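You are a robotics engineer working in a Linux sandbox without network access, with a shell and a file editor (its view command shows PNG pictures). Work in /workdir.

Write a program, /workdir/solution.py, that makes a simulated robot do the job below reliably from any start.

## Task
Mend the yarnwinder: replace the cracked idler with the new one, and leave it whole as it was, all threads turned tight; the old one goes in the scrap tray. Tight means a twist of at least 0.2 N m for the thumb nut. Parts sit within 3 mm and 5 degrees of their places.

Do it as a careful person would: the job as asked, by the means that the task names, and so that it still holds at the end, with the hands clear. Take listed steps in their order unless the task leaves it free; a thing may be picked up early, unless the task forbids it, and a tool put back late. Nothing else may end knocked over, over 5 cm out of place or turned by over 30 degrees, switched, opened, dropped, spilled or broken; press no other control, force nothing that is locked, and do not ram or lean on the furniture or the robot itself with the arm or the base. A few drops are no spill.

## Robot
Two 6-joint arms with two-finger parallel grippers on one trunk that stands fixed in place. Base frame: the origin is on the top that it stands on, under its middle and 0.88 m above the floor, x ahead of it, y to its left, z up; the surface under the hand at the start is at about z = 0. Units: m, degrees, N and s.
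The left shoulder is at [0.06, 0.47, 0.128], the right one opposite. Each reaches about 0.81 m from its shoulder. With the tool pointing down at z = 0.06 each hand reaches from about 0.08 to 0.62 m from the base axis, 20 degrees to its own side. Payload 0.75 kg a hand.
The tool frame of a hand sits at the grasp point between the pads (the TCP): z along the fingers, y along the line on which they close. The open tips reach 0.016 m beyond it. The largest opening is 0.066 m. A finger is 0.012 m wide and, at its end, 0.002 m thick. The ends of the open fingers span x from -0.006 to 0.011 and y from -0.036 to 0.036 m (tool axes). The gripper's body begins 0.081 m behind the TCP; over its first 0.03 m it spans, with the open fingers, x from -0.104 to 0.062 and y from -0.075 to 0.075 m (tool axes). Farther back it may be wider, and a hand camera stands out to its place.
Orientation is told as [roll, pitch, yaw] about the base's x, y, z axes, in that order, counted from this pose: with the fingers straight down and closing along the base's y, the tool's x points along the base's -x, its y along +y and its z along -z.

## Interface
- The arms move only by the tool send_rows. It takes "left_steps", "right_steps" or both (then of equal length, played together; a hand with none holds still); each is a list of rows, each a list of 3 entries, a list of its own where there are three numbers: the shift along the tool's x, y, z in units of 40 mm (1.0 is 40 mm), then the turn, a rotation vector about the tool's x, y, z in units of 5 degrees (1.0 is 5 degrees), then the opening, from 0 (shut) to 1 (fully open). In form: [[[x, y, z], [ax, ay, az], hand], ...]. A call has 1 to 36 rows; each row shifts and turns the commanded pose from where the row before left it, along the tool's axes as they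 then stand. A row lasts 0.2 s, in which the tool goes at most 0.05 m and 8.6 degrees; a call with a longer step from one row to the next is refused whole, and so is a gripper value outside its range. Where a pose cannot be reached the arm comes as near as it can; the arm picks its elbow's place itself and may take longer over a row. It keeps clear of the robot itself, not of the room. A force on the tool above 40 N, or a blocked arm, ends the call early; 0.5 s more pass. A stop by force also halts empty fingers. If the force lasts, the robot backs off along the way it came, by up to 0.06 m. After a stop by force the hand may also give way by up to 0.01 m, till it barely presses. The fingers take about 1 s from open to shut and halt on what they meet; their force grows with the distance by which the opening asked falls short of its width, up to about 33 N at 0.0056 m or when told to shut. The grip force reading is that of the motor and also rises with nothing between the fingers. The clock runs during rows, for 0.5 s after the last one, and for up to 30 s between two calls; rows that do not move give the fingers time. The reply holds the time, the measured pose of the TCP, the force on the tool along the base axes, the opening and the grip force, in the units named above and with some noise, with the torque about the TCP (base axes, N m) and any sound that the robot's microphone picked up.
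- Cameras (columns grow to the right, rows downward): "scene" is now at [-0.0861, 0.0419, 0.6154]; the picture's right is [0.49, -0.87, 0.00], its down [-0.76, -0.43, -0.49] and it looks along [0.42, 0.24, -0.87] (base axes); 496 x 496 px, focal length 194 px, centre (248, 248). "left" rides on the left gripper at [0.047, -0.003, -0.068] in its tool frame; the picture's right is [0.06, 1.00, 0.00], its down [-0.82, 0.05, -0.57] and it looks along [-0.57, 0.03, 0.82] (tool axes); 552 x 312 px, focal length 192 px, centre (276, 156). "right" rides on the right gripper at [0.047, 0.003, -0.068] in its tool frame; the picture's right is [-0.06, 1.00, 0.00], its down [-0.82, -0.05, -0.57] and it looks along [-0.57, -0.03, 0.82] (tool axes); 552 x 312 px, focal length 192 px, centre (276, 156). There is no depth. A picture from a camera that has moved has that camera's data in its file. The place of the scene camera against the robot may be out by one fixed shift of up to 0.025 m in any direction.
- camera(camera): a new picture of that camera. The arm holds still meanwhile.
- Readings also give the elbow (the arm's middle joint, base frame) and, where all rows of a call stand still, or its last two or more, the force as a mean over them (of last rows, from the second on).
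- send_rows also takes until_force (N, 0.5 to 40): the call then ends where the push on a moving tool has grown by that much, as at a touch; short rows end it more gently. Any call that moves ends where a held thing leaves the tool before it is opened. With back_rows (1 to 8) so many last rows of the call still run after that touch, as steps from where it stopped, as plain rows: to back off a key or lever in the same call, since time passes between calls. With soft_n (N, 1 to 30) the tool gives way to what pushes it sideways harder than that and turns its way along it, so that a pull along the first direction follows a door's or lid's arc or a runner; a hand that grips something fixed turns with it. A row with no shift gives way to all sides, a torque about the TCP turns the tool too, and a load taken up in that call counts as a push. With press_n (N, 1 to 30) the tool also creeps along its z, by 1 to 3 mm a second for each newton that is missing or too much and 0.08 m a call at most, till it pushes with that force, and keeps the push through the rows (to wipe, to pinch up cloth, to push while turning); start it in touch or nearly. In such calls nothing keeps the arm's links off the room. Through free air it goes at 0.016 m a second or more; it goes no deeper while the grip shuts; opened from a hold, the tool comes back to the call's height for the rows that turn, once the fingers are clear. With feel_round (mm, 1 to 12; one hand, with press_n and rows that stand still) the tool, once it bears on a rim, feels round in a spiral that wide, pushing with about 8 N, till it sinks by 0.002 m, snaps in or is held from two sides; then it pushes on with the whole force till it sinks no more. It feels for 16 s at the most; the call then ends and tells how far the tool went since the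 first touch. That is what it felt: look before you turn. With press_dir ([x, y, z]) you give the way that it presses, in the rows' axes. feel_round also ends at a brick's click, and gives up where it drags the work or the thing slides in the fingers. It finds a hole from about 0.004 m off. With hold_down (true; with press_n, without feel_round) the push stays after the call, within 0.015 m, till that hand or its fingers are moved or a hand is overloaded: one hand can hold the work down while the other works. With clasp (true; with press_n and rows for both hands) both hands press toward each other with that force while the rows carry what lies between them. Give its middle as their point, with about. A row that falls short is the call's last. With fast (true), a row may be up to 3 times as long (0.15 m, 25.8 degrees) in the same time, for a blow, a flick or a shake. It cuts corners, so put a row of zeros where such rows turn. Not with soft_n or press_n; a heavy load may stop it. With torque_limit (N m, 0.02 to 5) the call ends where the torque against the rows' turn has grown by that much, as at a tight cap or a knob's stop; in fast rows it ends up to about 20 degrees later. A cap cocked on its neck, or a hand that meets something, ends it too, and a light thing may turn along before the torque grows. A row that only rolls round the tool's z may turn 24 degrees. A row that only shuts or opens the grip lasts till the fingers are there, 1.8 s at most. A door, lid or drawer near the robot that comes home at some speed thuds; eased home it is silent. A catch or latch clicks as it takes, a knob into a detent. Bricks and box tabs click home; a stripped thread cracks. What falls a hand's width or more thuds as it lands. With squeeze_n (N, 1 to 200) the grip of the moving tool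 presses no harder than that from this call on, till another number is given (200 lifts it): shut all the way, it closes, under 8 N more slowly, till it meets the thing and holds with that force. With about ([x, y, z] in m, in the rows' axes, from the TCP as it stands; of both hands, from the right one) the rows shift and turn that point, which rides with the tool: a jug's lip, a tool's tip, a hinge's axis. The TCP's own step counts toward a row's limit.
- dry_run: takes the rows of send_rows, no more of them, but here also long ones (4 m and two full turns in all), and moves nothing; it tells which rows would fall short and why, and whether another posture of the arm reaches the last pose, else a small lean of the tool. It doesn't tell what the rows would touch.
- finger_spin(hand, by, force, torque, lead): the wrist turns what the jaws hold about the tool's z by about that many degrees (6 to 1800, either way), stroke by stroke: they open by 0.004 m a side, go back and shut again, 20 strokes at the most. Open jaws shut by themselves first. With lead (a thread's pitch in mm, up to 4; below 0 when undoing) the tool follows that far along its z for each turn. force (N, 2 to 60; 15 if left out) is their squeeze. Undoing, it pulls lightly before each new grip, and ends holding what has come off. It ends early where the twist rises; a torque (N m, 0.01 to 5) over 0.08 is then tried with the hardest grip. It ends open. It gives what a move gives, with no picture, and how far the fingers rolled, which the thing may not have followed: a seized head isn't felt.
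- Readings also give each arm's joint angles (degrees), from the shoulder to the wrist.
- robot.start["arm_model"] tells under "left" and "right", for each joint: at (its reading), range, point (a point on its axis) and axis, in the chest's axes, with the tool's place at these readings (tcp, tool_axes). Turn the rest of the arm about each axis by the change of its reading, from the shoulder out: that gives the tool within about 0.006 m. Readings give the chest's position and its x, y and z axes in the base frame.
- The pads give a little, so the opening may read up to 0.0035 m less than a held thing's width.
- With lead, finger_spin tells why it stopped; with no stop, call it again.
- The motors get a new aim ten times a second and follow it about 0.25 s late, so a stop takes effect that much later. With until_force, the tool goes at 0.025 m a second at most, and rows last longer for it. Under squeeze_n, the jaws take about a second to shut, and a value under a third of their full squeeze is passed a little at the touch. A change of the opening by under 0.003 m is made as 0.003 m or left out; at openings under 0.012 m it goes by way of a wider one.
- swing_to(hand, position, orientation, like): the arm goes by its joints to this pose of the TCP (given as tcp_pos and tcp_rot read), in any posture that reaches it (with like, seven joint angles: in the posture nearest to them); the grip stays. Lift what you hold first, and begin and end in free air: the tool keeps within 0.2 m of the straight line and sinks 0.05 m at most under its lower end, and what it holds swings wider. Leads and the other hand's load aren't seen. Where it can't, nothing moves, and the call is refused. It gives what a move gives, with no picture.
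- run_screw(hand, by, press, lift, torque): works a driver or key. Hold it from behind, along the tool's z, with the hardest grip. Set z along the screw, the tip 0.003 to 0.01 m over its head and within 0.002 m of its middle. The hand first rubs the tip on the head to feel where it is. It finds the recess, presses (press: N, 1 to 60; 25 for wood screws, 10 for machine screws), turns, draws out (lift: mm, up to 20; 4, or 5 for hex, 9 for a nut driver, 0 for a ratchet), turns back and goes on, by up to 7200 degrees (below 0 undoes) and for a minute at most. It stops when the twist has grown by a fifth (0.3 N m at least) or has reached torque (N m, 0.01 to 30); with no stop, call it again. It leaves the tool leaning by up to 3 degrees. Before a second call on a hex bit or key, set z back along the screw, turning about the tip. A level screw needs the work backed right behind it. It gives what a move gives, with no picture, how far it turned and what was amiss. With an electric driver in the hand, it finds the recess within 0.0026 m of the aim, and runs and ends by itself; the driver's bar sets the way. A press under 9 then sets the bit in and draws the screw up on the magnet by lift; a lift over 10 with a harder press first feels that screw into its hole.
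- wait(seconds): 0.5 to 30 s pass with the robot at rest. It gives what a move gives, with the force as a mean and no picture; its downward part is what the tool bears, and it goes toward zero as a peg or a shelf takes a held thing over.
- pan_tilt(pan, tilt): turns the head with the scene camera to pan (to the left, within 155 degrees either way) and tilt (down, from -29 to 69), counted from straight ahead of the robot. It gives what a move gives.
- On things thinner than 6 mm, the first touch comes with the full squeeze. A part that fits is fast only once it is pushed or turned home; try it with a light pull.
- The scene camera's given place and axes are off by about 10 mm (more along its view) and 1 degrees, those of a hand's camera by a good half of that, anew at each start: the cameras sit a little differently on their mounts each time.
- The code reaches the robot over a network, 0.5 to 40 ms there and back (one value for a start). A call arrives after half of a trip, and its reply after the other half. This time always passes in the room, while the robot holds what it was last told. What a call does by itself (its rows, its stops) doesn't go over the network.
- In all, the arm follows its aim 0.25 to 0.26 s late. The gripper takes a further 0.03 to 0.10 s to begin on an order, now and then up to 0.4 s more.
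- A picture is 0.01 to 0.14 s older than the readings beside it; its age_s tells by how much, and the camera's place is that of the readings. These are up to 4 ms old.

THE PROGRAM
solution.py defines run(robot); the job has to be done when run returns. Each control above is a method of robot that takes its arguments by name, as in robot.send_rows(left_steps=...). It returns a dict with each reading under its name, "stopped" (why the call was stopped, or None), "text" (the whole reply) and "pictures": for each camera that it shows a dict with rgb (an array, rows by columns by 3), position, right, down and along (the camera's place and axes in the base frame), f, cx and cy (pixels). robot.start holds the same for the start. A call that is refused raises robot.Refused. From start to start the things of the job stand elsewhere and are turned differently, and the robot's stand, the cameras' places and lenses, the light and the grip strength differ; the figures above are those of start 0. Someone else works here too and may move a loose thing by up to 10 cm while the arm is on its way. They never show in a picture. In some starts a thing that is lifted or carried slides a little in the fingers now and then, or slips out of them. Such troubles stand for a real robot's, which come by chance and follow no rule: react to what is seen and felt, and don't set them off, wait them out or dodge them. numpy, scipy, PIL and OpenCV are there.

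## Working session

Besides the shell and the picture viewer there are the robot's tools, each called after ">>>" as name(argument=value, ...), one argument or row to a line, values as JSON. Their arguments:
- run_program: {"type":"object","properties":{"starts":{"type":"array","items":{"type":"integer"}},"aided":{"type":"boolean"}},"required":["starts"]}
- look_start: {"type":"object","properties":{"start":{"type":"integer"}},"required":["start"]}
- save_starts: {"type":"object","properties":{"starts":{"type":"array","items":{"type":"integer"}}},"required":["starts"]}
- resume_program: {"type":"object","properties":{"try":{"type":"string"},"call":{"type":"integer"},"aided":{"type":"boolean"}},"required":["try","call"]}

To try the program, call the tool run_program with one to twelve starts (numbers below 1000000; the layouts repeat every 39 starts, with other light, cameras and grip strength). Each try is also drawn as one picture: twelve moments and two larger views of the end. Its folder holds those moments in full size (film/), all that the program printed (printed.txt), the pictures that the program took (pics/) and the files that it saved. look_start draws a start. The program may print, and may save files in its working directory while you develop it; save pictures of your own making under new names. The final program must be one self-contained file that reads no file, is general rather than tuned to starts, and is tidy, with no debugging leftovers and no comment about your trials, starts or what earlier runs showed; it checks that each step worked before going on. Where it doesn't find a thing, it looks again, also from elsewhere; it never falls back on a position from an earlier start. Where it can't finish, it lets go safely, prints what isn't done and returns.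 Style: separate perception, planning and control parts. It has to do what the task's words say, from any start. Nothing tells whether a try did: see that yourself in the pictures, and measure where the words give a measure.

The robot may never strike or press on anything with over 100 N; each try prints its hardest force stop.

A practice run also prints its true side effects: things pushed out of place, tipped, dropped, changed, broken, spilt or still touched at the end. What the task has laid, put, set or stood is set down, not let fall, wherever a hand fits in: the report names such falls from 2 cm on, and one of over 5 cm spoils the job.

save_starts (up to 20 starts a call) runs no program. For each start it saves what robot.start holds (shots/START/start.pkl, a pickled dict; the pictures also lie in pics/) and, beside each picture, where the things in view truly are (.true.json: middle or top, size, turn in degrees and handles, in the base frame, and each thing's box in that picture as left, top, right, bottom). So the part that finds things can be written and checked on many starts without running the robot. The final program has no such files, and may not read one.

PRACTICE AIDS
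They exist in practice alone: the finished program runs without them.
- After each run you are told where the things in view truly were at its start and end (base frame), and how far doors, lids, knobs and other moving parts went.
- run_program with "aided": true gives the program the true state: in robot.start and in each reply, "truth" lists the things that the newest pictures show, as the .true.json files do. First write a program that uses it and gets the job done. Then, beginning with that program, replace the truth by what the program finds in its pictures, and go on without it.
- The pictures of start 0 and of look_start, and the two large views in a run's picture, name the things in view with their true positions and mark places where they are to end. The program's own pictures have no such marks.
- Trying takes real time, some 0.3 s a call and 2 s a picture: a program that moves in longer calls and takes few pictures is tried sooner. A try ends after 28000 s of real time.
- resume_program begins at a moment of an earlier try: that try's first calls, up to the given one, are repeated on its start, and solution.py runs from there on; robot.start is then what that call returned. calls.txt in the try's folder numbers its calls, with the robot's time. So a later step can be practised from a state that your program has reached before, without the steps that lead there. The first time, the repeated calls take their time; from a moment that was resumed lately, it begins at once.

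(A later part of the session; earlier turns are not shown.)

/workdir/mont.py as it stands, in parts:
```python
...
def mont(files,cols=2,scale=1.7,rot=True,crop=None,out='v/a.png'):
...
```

View /workdir/v/a.png

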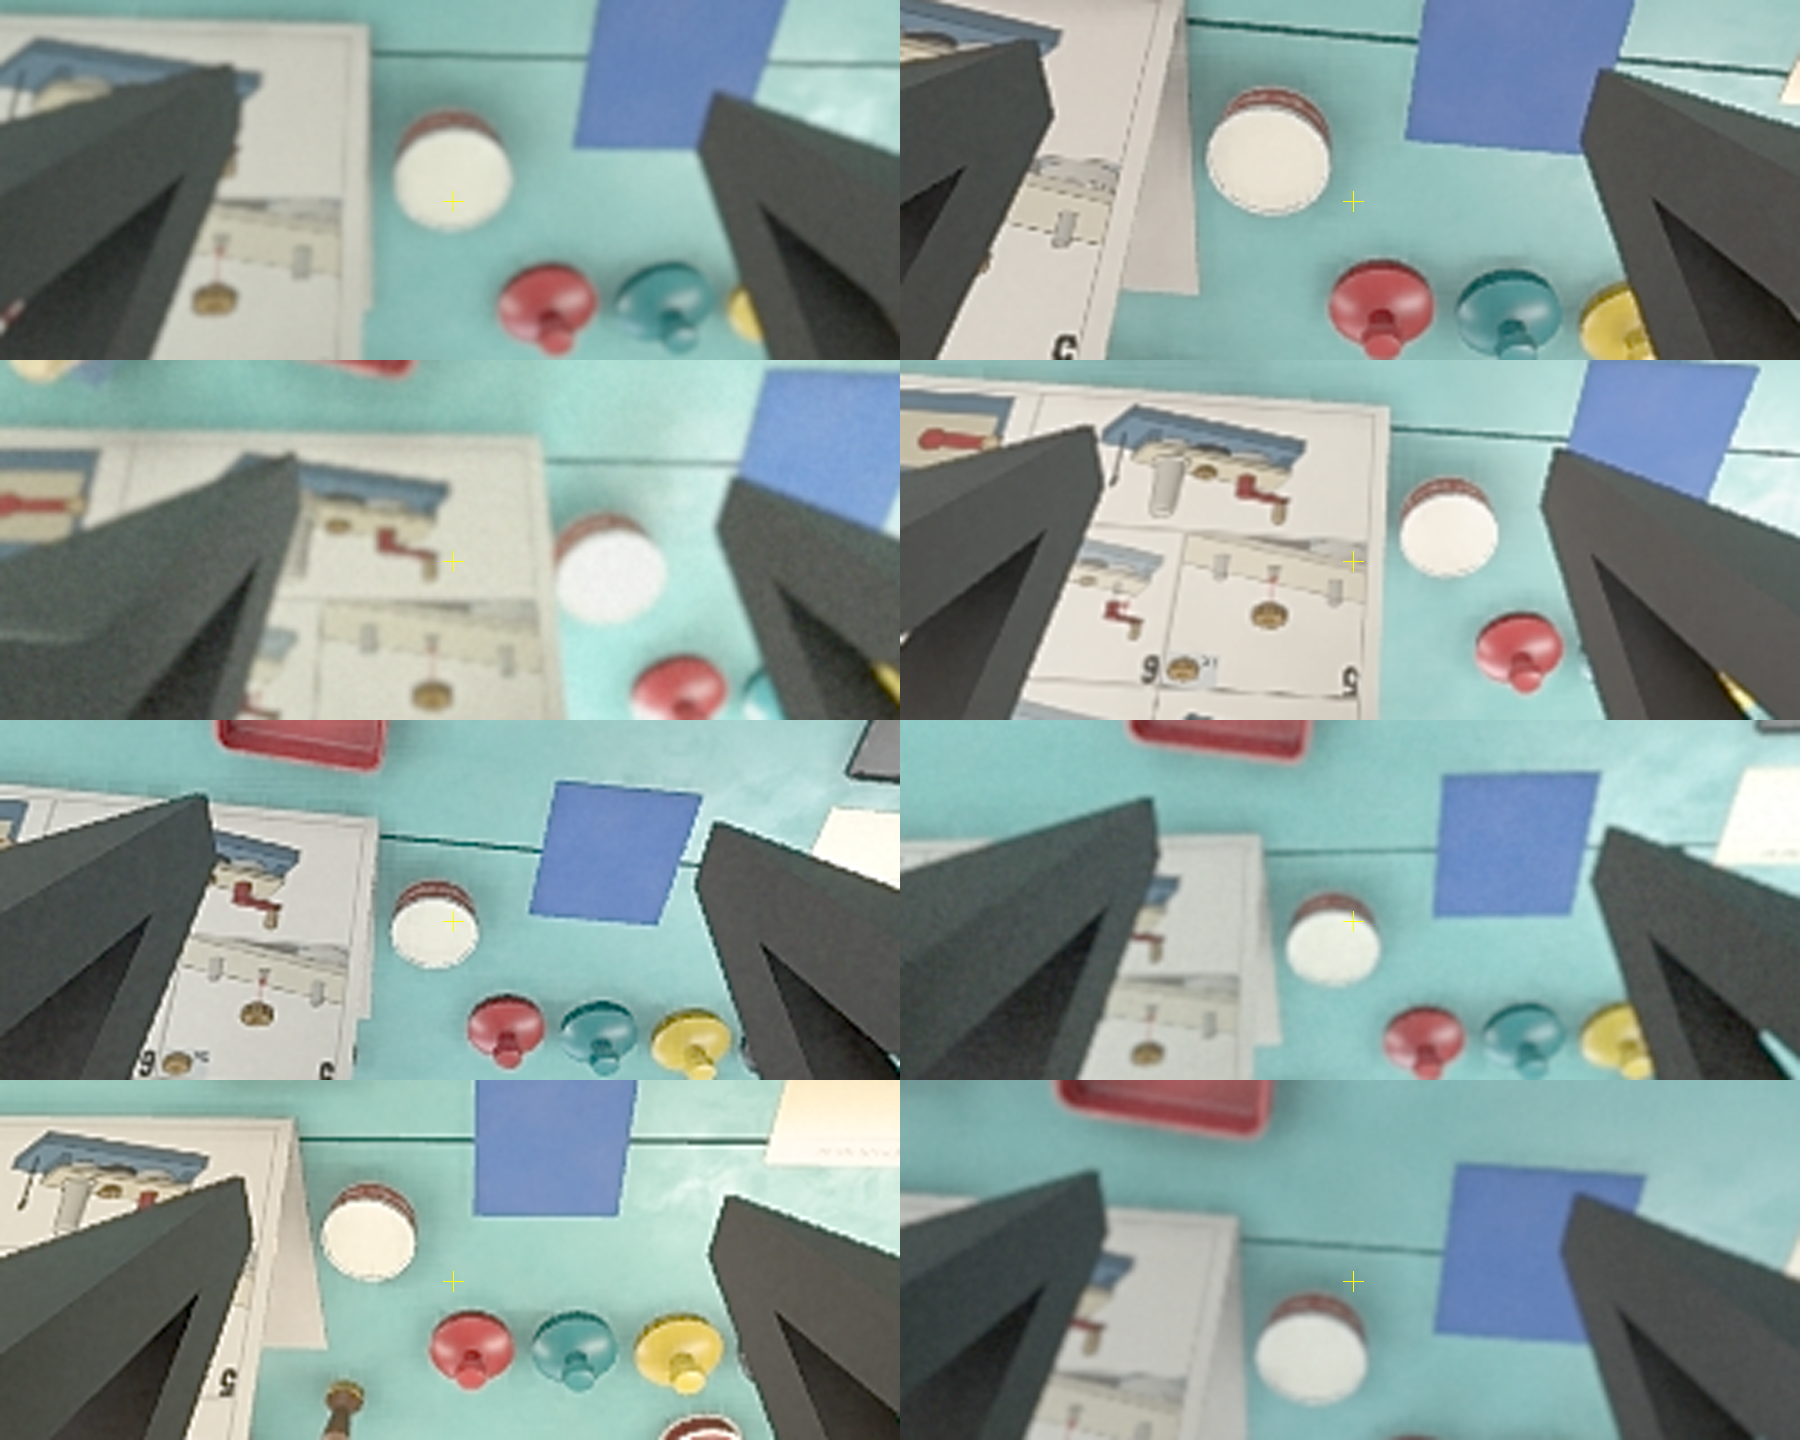

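>>> run_program(
  starts=[0],
  aided=true,
)

```text
start 0: the program ran to its end; ended at 81 s after 72 calls; force stops 0; side effects: none; picture: runs/006_start0/film.png
truly, at the start (base frame, m): yarnwinder base middle [0.306, 0.093, 0.059], turned -69.0 degrees; drive wheel middle [0.282, 0.155, 0.043], turned -69.0 degrees; new idler middle [0.215, 0.28, 0.008], turned -80.0 degrees; wheel cover middle [0.3, 0.108, 0.051], turned -69.0 degrees; thumb nut middle [0.302, 0.103, 0.062], turned -69.0 degrees; winder crank middle [0.274, 0.176, 0.087], turned -69.0 degrees; winding cone middle [0.319, 0.06, 0.099], turned -69.0 degrees; cracked idler middle [0.302, 0.103, 0.035], turned -69.0 degrees; scrap tray top [0.348, 0.327, 0.004], turned -82.0 degrees; scrap tray middle [0.348, 0.327, 0.014], turned -82.0 degrees; bag sealer plug middle [0.393, -0.57, 0.085], turned -90.0 degrees; stapler arm middle [0.25, 0.499, 0.041], turned to -0.0 degrees (shut 0.0, open 9.0); paste pot middle [0.51, 0.4, 0.015], turned -90.0 degrees; stapler middle [0.25, 0.5, 0.016], turned -90.0 degrees; mount board card middle [0.45, 0.52, 0.002], turned -90.0 degrees; kitchen scale tare button middle [0.214, -0.425, 0.019], slid to -0.0 (shut 0.0, open 0.002)
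truly, at the end (base frame, m): yarnwinder base middle [0.306, 0.093, 0.059], turned -69.0 degrees; drive wheel middle [0.282, 0.155, 0.043], turned -69.0 degrees; spindle wheel middle [0.319, 0.06, 0.043], turned -69.0 degrees; new idler middle [0.215, 0.28, 0.008], turned -80.0 degrees; wheel cover middle [0.3, 0.108, 0.051], turned -69.0 degrees; thumb nut middle [0.302, 0.103, 0.062], turned -69.0 degrees; winder crank middle [0.274, 0.176, 0.087], turned -69.0 degrees; winding cone middle [0.319, 0.06, 0.099], turned -69.0 degrees; cracked idler middle [0.302, 0.103, 0.035], turned -69.0 degrees; scrap tray top [0.348, 0.327, 0.004], turned -82.0 degrees; carded fat quarter middle [0.25, -0.14, 0.008], turned 0.0 degrees; rolled tape measure middle [0.39, -0.15, 0.009], turned 90.0 degrees; kitchen scale middle [0.3, -0.37, 0.009], turned -90.0 degrees; kitchen scale tare button middle [0.214, -0.425, 0.019], slid to -0.0 (shut 0.0, open 0.002); yarnwinder leaflet middle [0.53, 0.145, 0.133], turned -90.0 degrees; scrap tray middle [0.348, 0.327, 0.014], turned -82.0 degrees
truly, parts that move: stapler arm turns from 0 (shut) to 9 (open) degrees: -0 at the start, -0 to -0 on the way, -0 at the end; kitchen scale tare button slides from 0 (shut) to 2 (open) mm: -0 at the start, -0 to -0 on the way, -0 at the end
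```

```bash
cd /workdir && ls runs/006_start0/pics/*.png | xargs -n1 basename | tr '\n' ' '; python3 - <<'E'
import cv2,numpy as np
from mont import mont
def g(f): return (255*(cv2.imread('runs/006_start0/pics/'+f)/255.)**0.6).astype(np.uint8)
mont([g(f) for f in ['007_left.png','013_left.png','022_left.png','068_right.png','070_right.png','072_right.png']],2,1.7,False)
E
```

```text
000_left.png 000_right.png 000_scene.png 008_left.png 012_left.png 015_left.png 018_left.png 022_left.png 025_left.png 029_left.png 032_left.png 035_left.png 037_left.png 040_left.png 043_left.png 045_left.png 047_left.png 050_left.png 052_left.png 054_left.png 056_left.png 059_left.png 061_left.png 064_left.png 066_left.png 068_left.png 070_left.png 073_left.png 075_left.png 081_right.png 083_right.png 086_right.png [ WARN:0@0.009] global loadsave.cpp:275 findDecoder imread_('runs/006_start0/pics/007_left.png'): can't open/read file: check file path/integrity
Traceback (most recent call last):
  File "<stdin>", line 4, in <module>
  File "<stdin>", line 3, in g
TypeError: unsupported operand type(s) for /: 'NoneType' and 'float'
```

View /workdir/v/a.png

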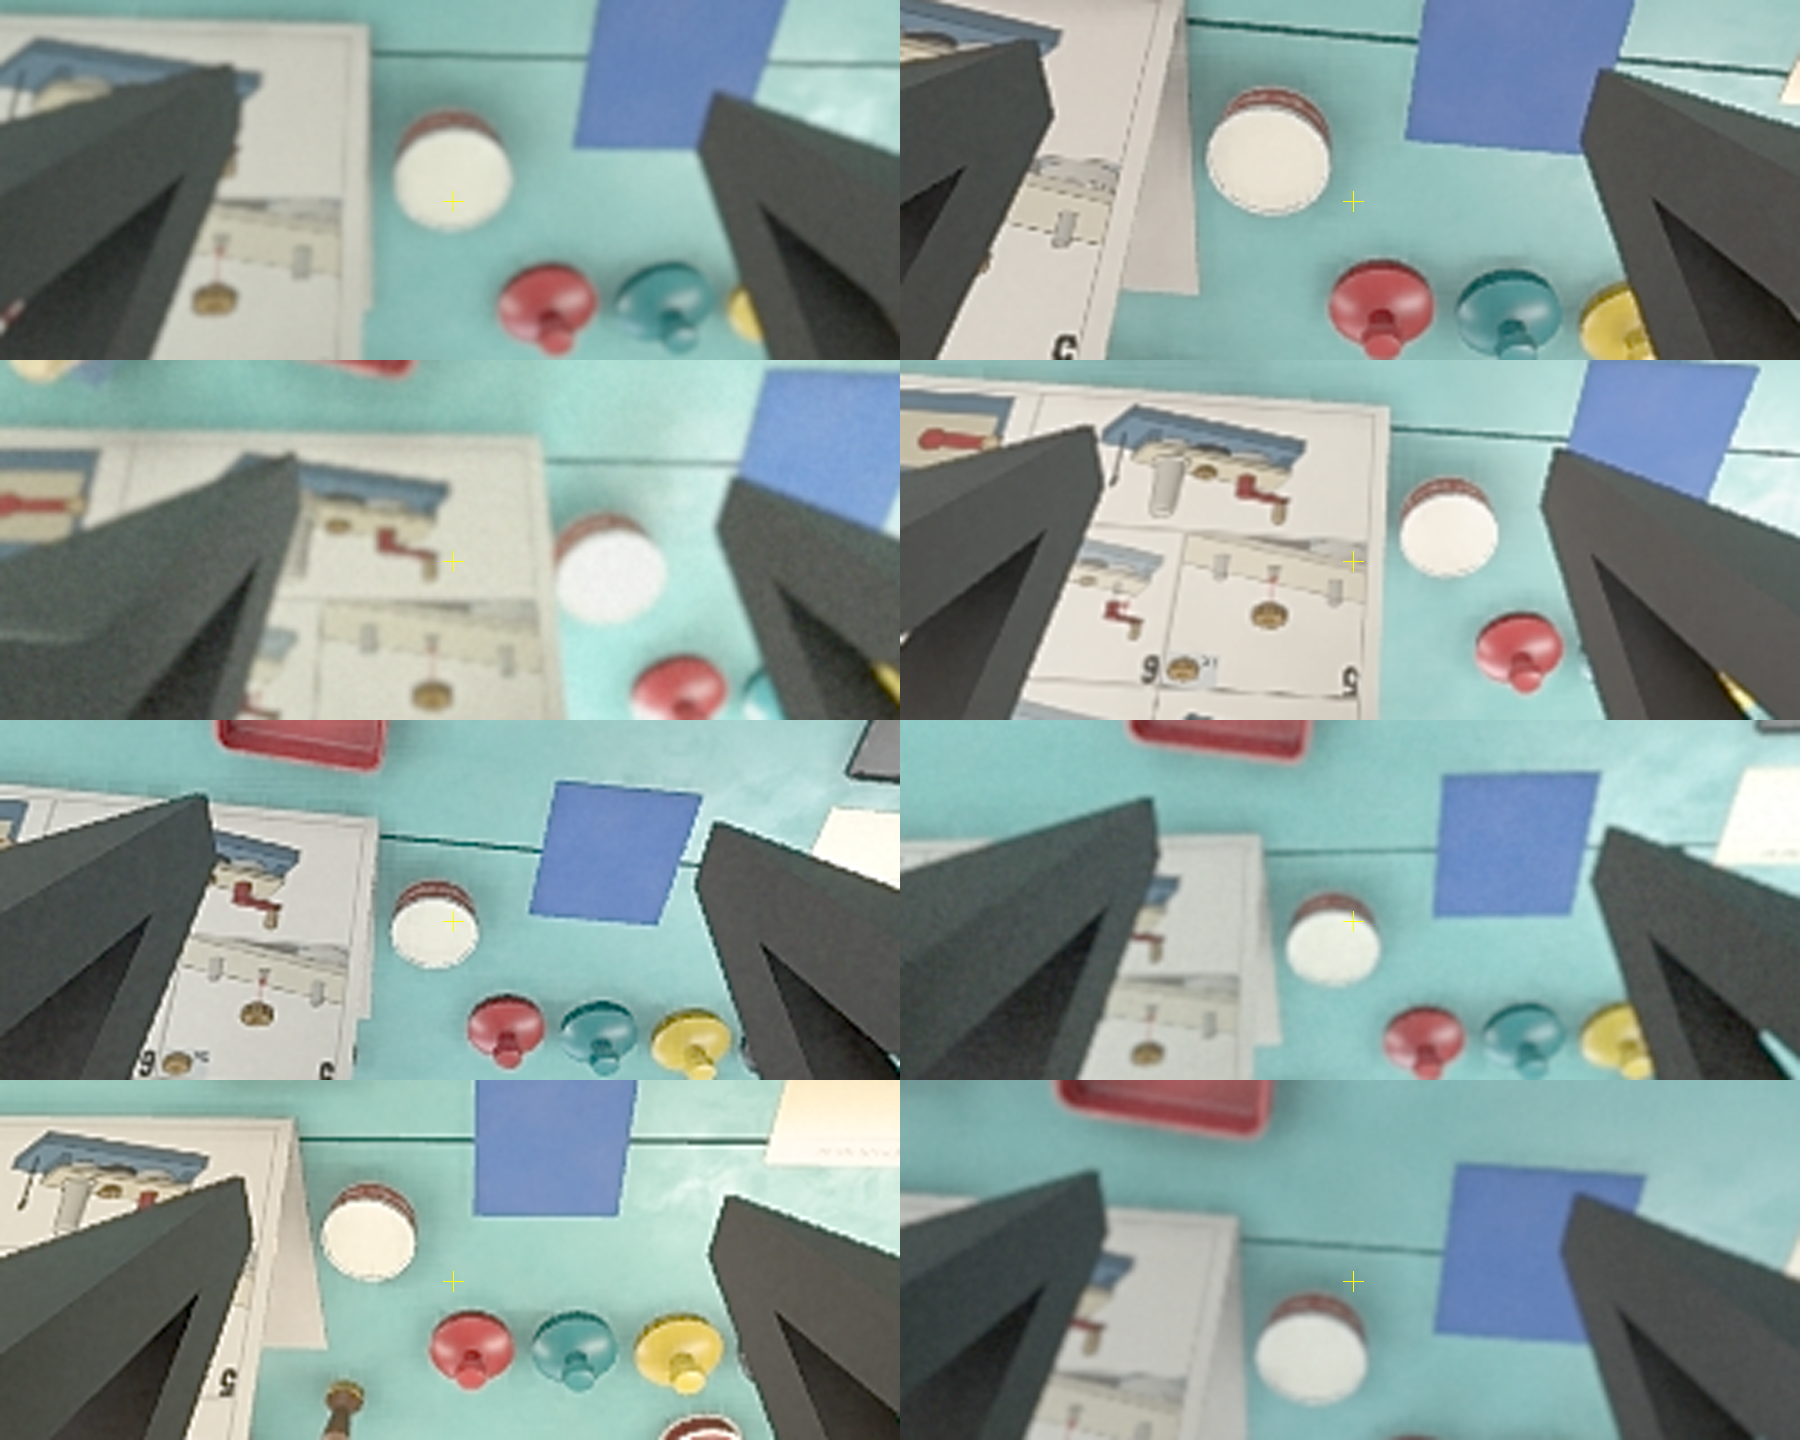

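```bash
cd /workdir && python3 - <<'E'
import cv2,numpy as np
from mont import mont
def g(f): return (255*(cv2.imread('runs/006_start0/pics/'+f)/255.)**0.6).astype(np.uint8)
mont([g(f) for f in ['008_left.png','015_left.png','025_left.png','081_right.png','083_right.png','086_right.png']],2,1.5,False)
E
```

```text
(no output)
```

View /workdir/v/a.png

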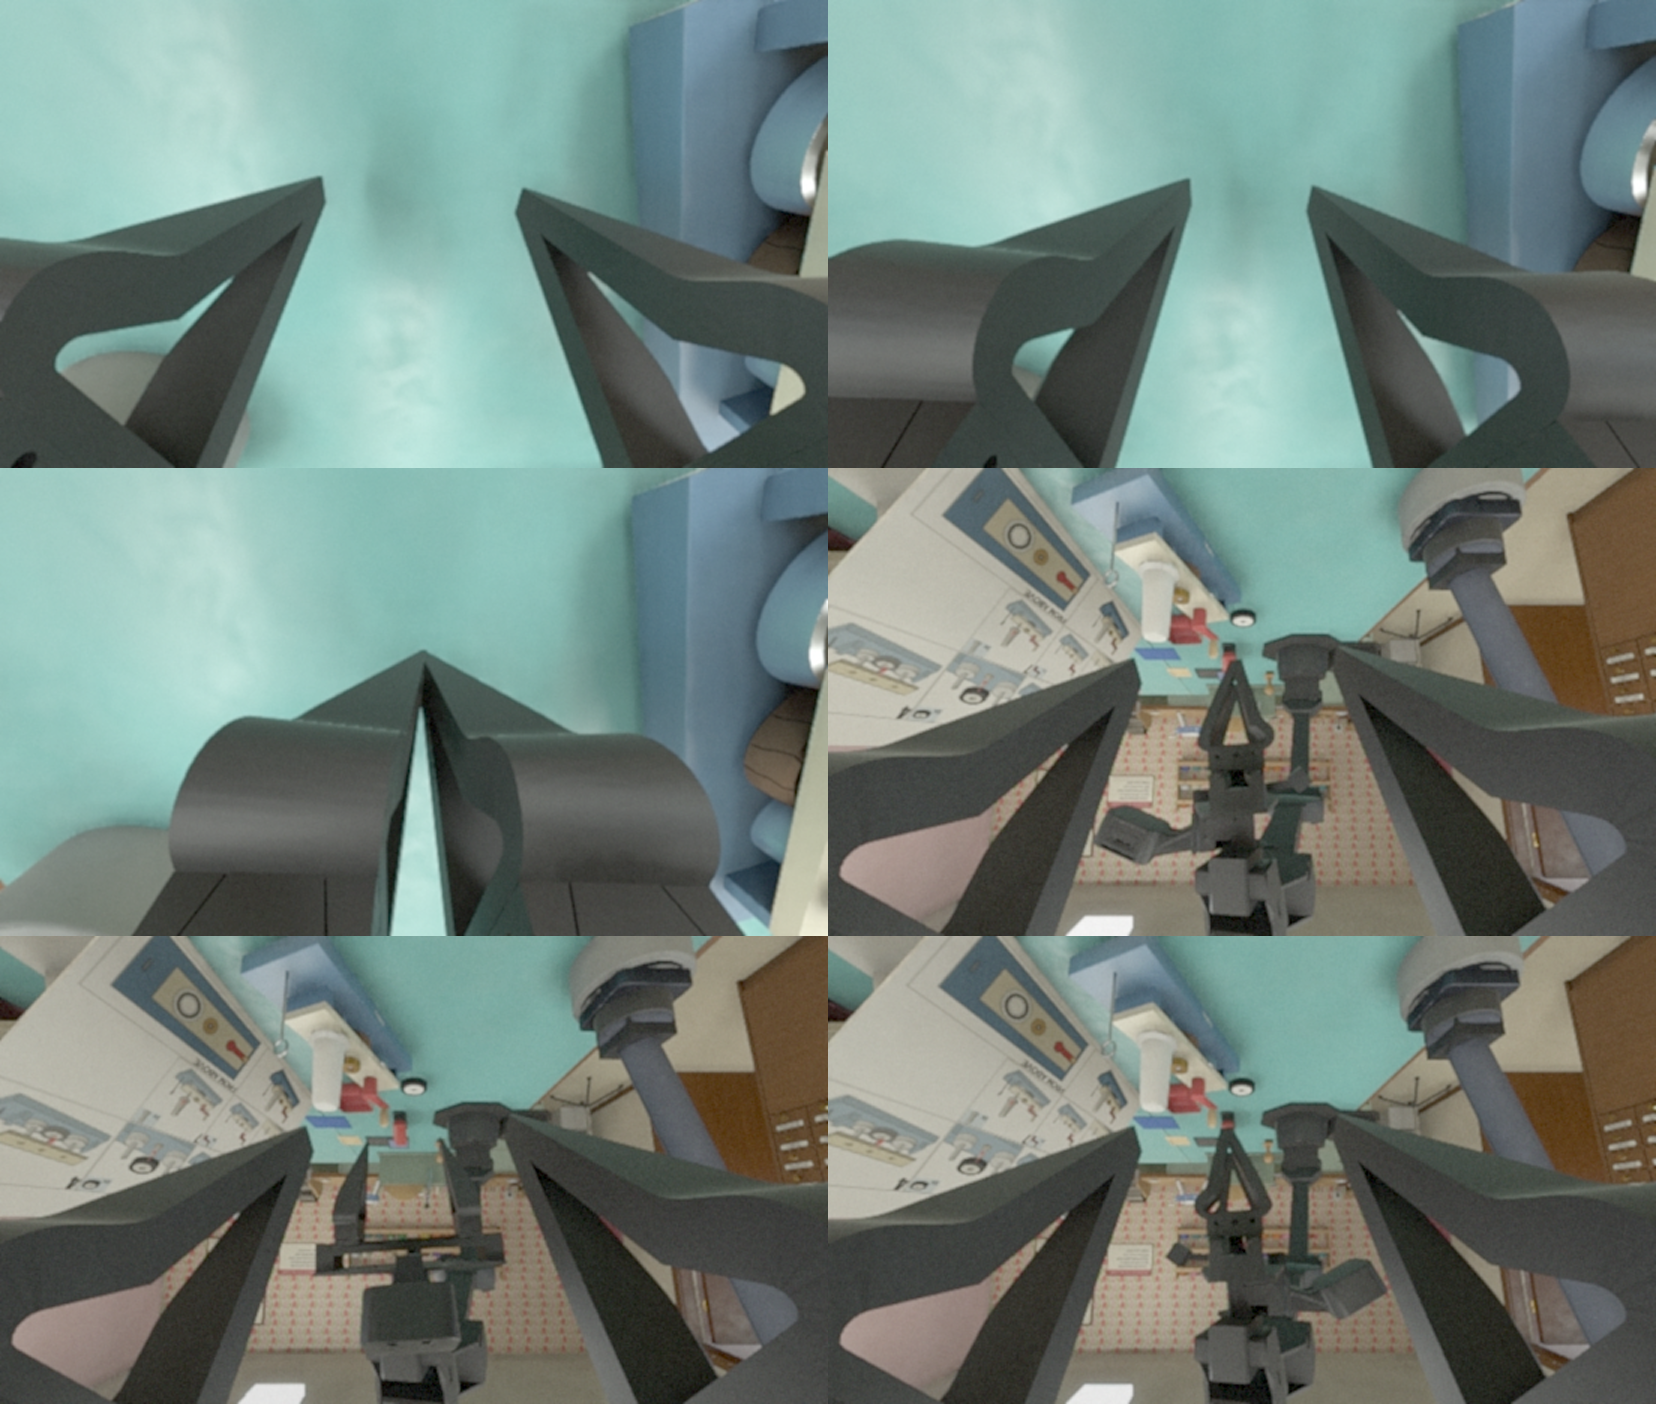

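```bash
cd /workdir && python3 - <<'E'
import json,numpy as np
# part offsets in the winder frame, averaged over the saved starts
acc={}
for i in range(39):
    d={x['name']:x for x in json.load(open(f'shots/{i}/pics/000_scene.true.json'))['things']}
    n=np.array(d['thumb nut']['centre']);a=np.radians(d['thumb nut']['yaw']);R=np.array([[np.cos(a),np.sin(a),0],[-np.sin(a),np.cos(a),0],[0,0,1]])
    for k in ['yarnwinder base','drive wheel','spindle wheel','wheel cover','winder crank','winding cone','cracked idler']:
        if k in d: acc.setdefault(k,[]).append(np.r_[R@(np.array(d[k]['centre'])-n*[1,1,0]),d[k]['size'],d[k]['foot_top_z']])
for k,v in acc.items(): print(k,len(v),np.round(np.mean(v,0)*1000,1),np.round(np.std(v,0)*1000,1))
E
python3 mont.py 006 35 52 54 66 68 70 -r 1 -s 1.75
```

```text
yarnwinder base 39 [ 1.04e+01 -1.00e-01  5.90e+01  2.40e+02  9.60e+01  1.17e+02  0.00e+00
  1.17e+02] [0.5 0.4 0.  0.  0.  0.  0.  0. ]
drive wheel 14 [-55.    0.2  43.   54.   54.   68.    9.   78. ] [0.4 0.4 0.  0.  0.  0.  0.  0. ]
wheel cover 39 [-5.50e+00 -1.00e-01  5.10e+01  1.92e+02  5.40e+01  9.00e+00  4.60e+01
  5.50e+01] [0.4 0.4 0.  0.  0.  0.  0.  0. ]
winder crank 39 [-7.81e+01  1.00e-01  8.70e+01  6.70e+01  2.20e+01  6.00e+01  5.60e+01
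  1.17e+02] [0.4 0.5 0.  0.  0.  0.  0.  0. ]
winding cone 39 [4.66e+01 1.00e-01 9.90e+01 4.80e+01 4.60e+01 8.40e+01 5.70e+01 1.41e+02] [0.4 0.6 0.  0.  0.  0.  0.  0. ]
cracked idler 13 [ 0.  0. 35. 54. 54. 16. 27. 43.] [0. 0. 0. 0. 0. 0. 0. 0.]
spindle wheel 1 [46.  -0.1 43.  38.  38.  68.   9.  77. ] [0. 0. 0. 0. 0. 0. 0. 0.]
```

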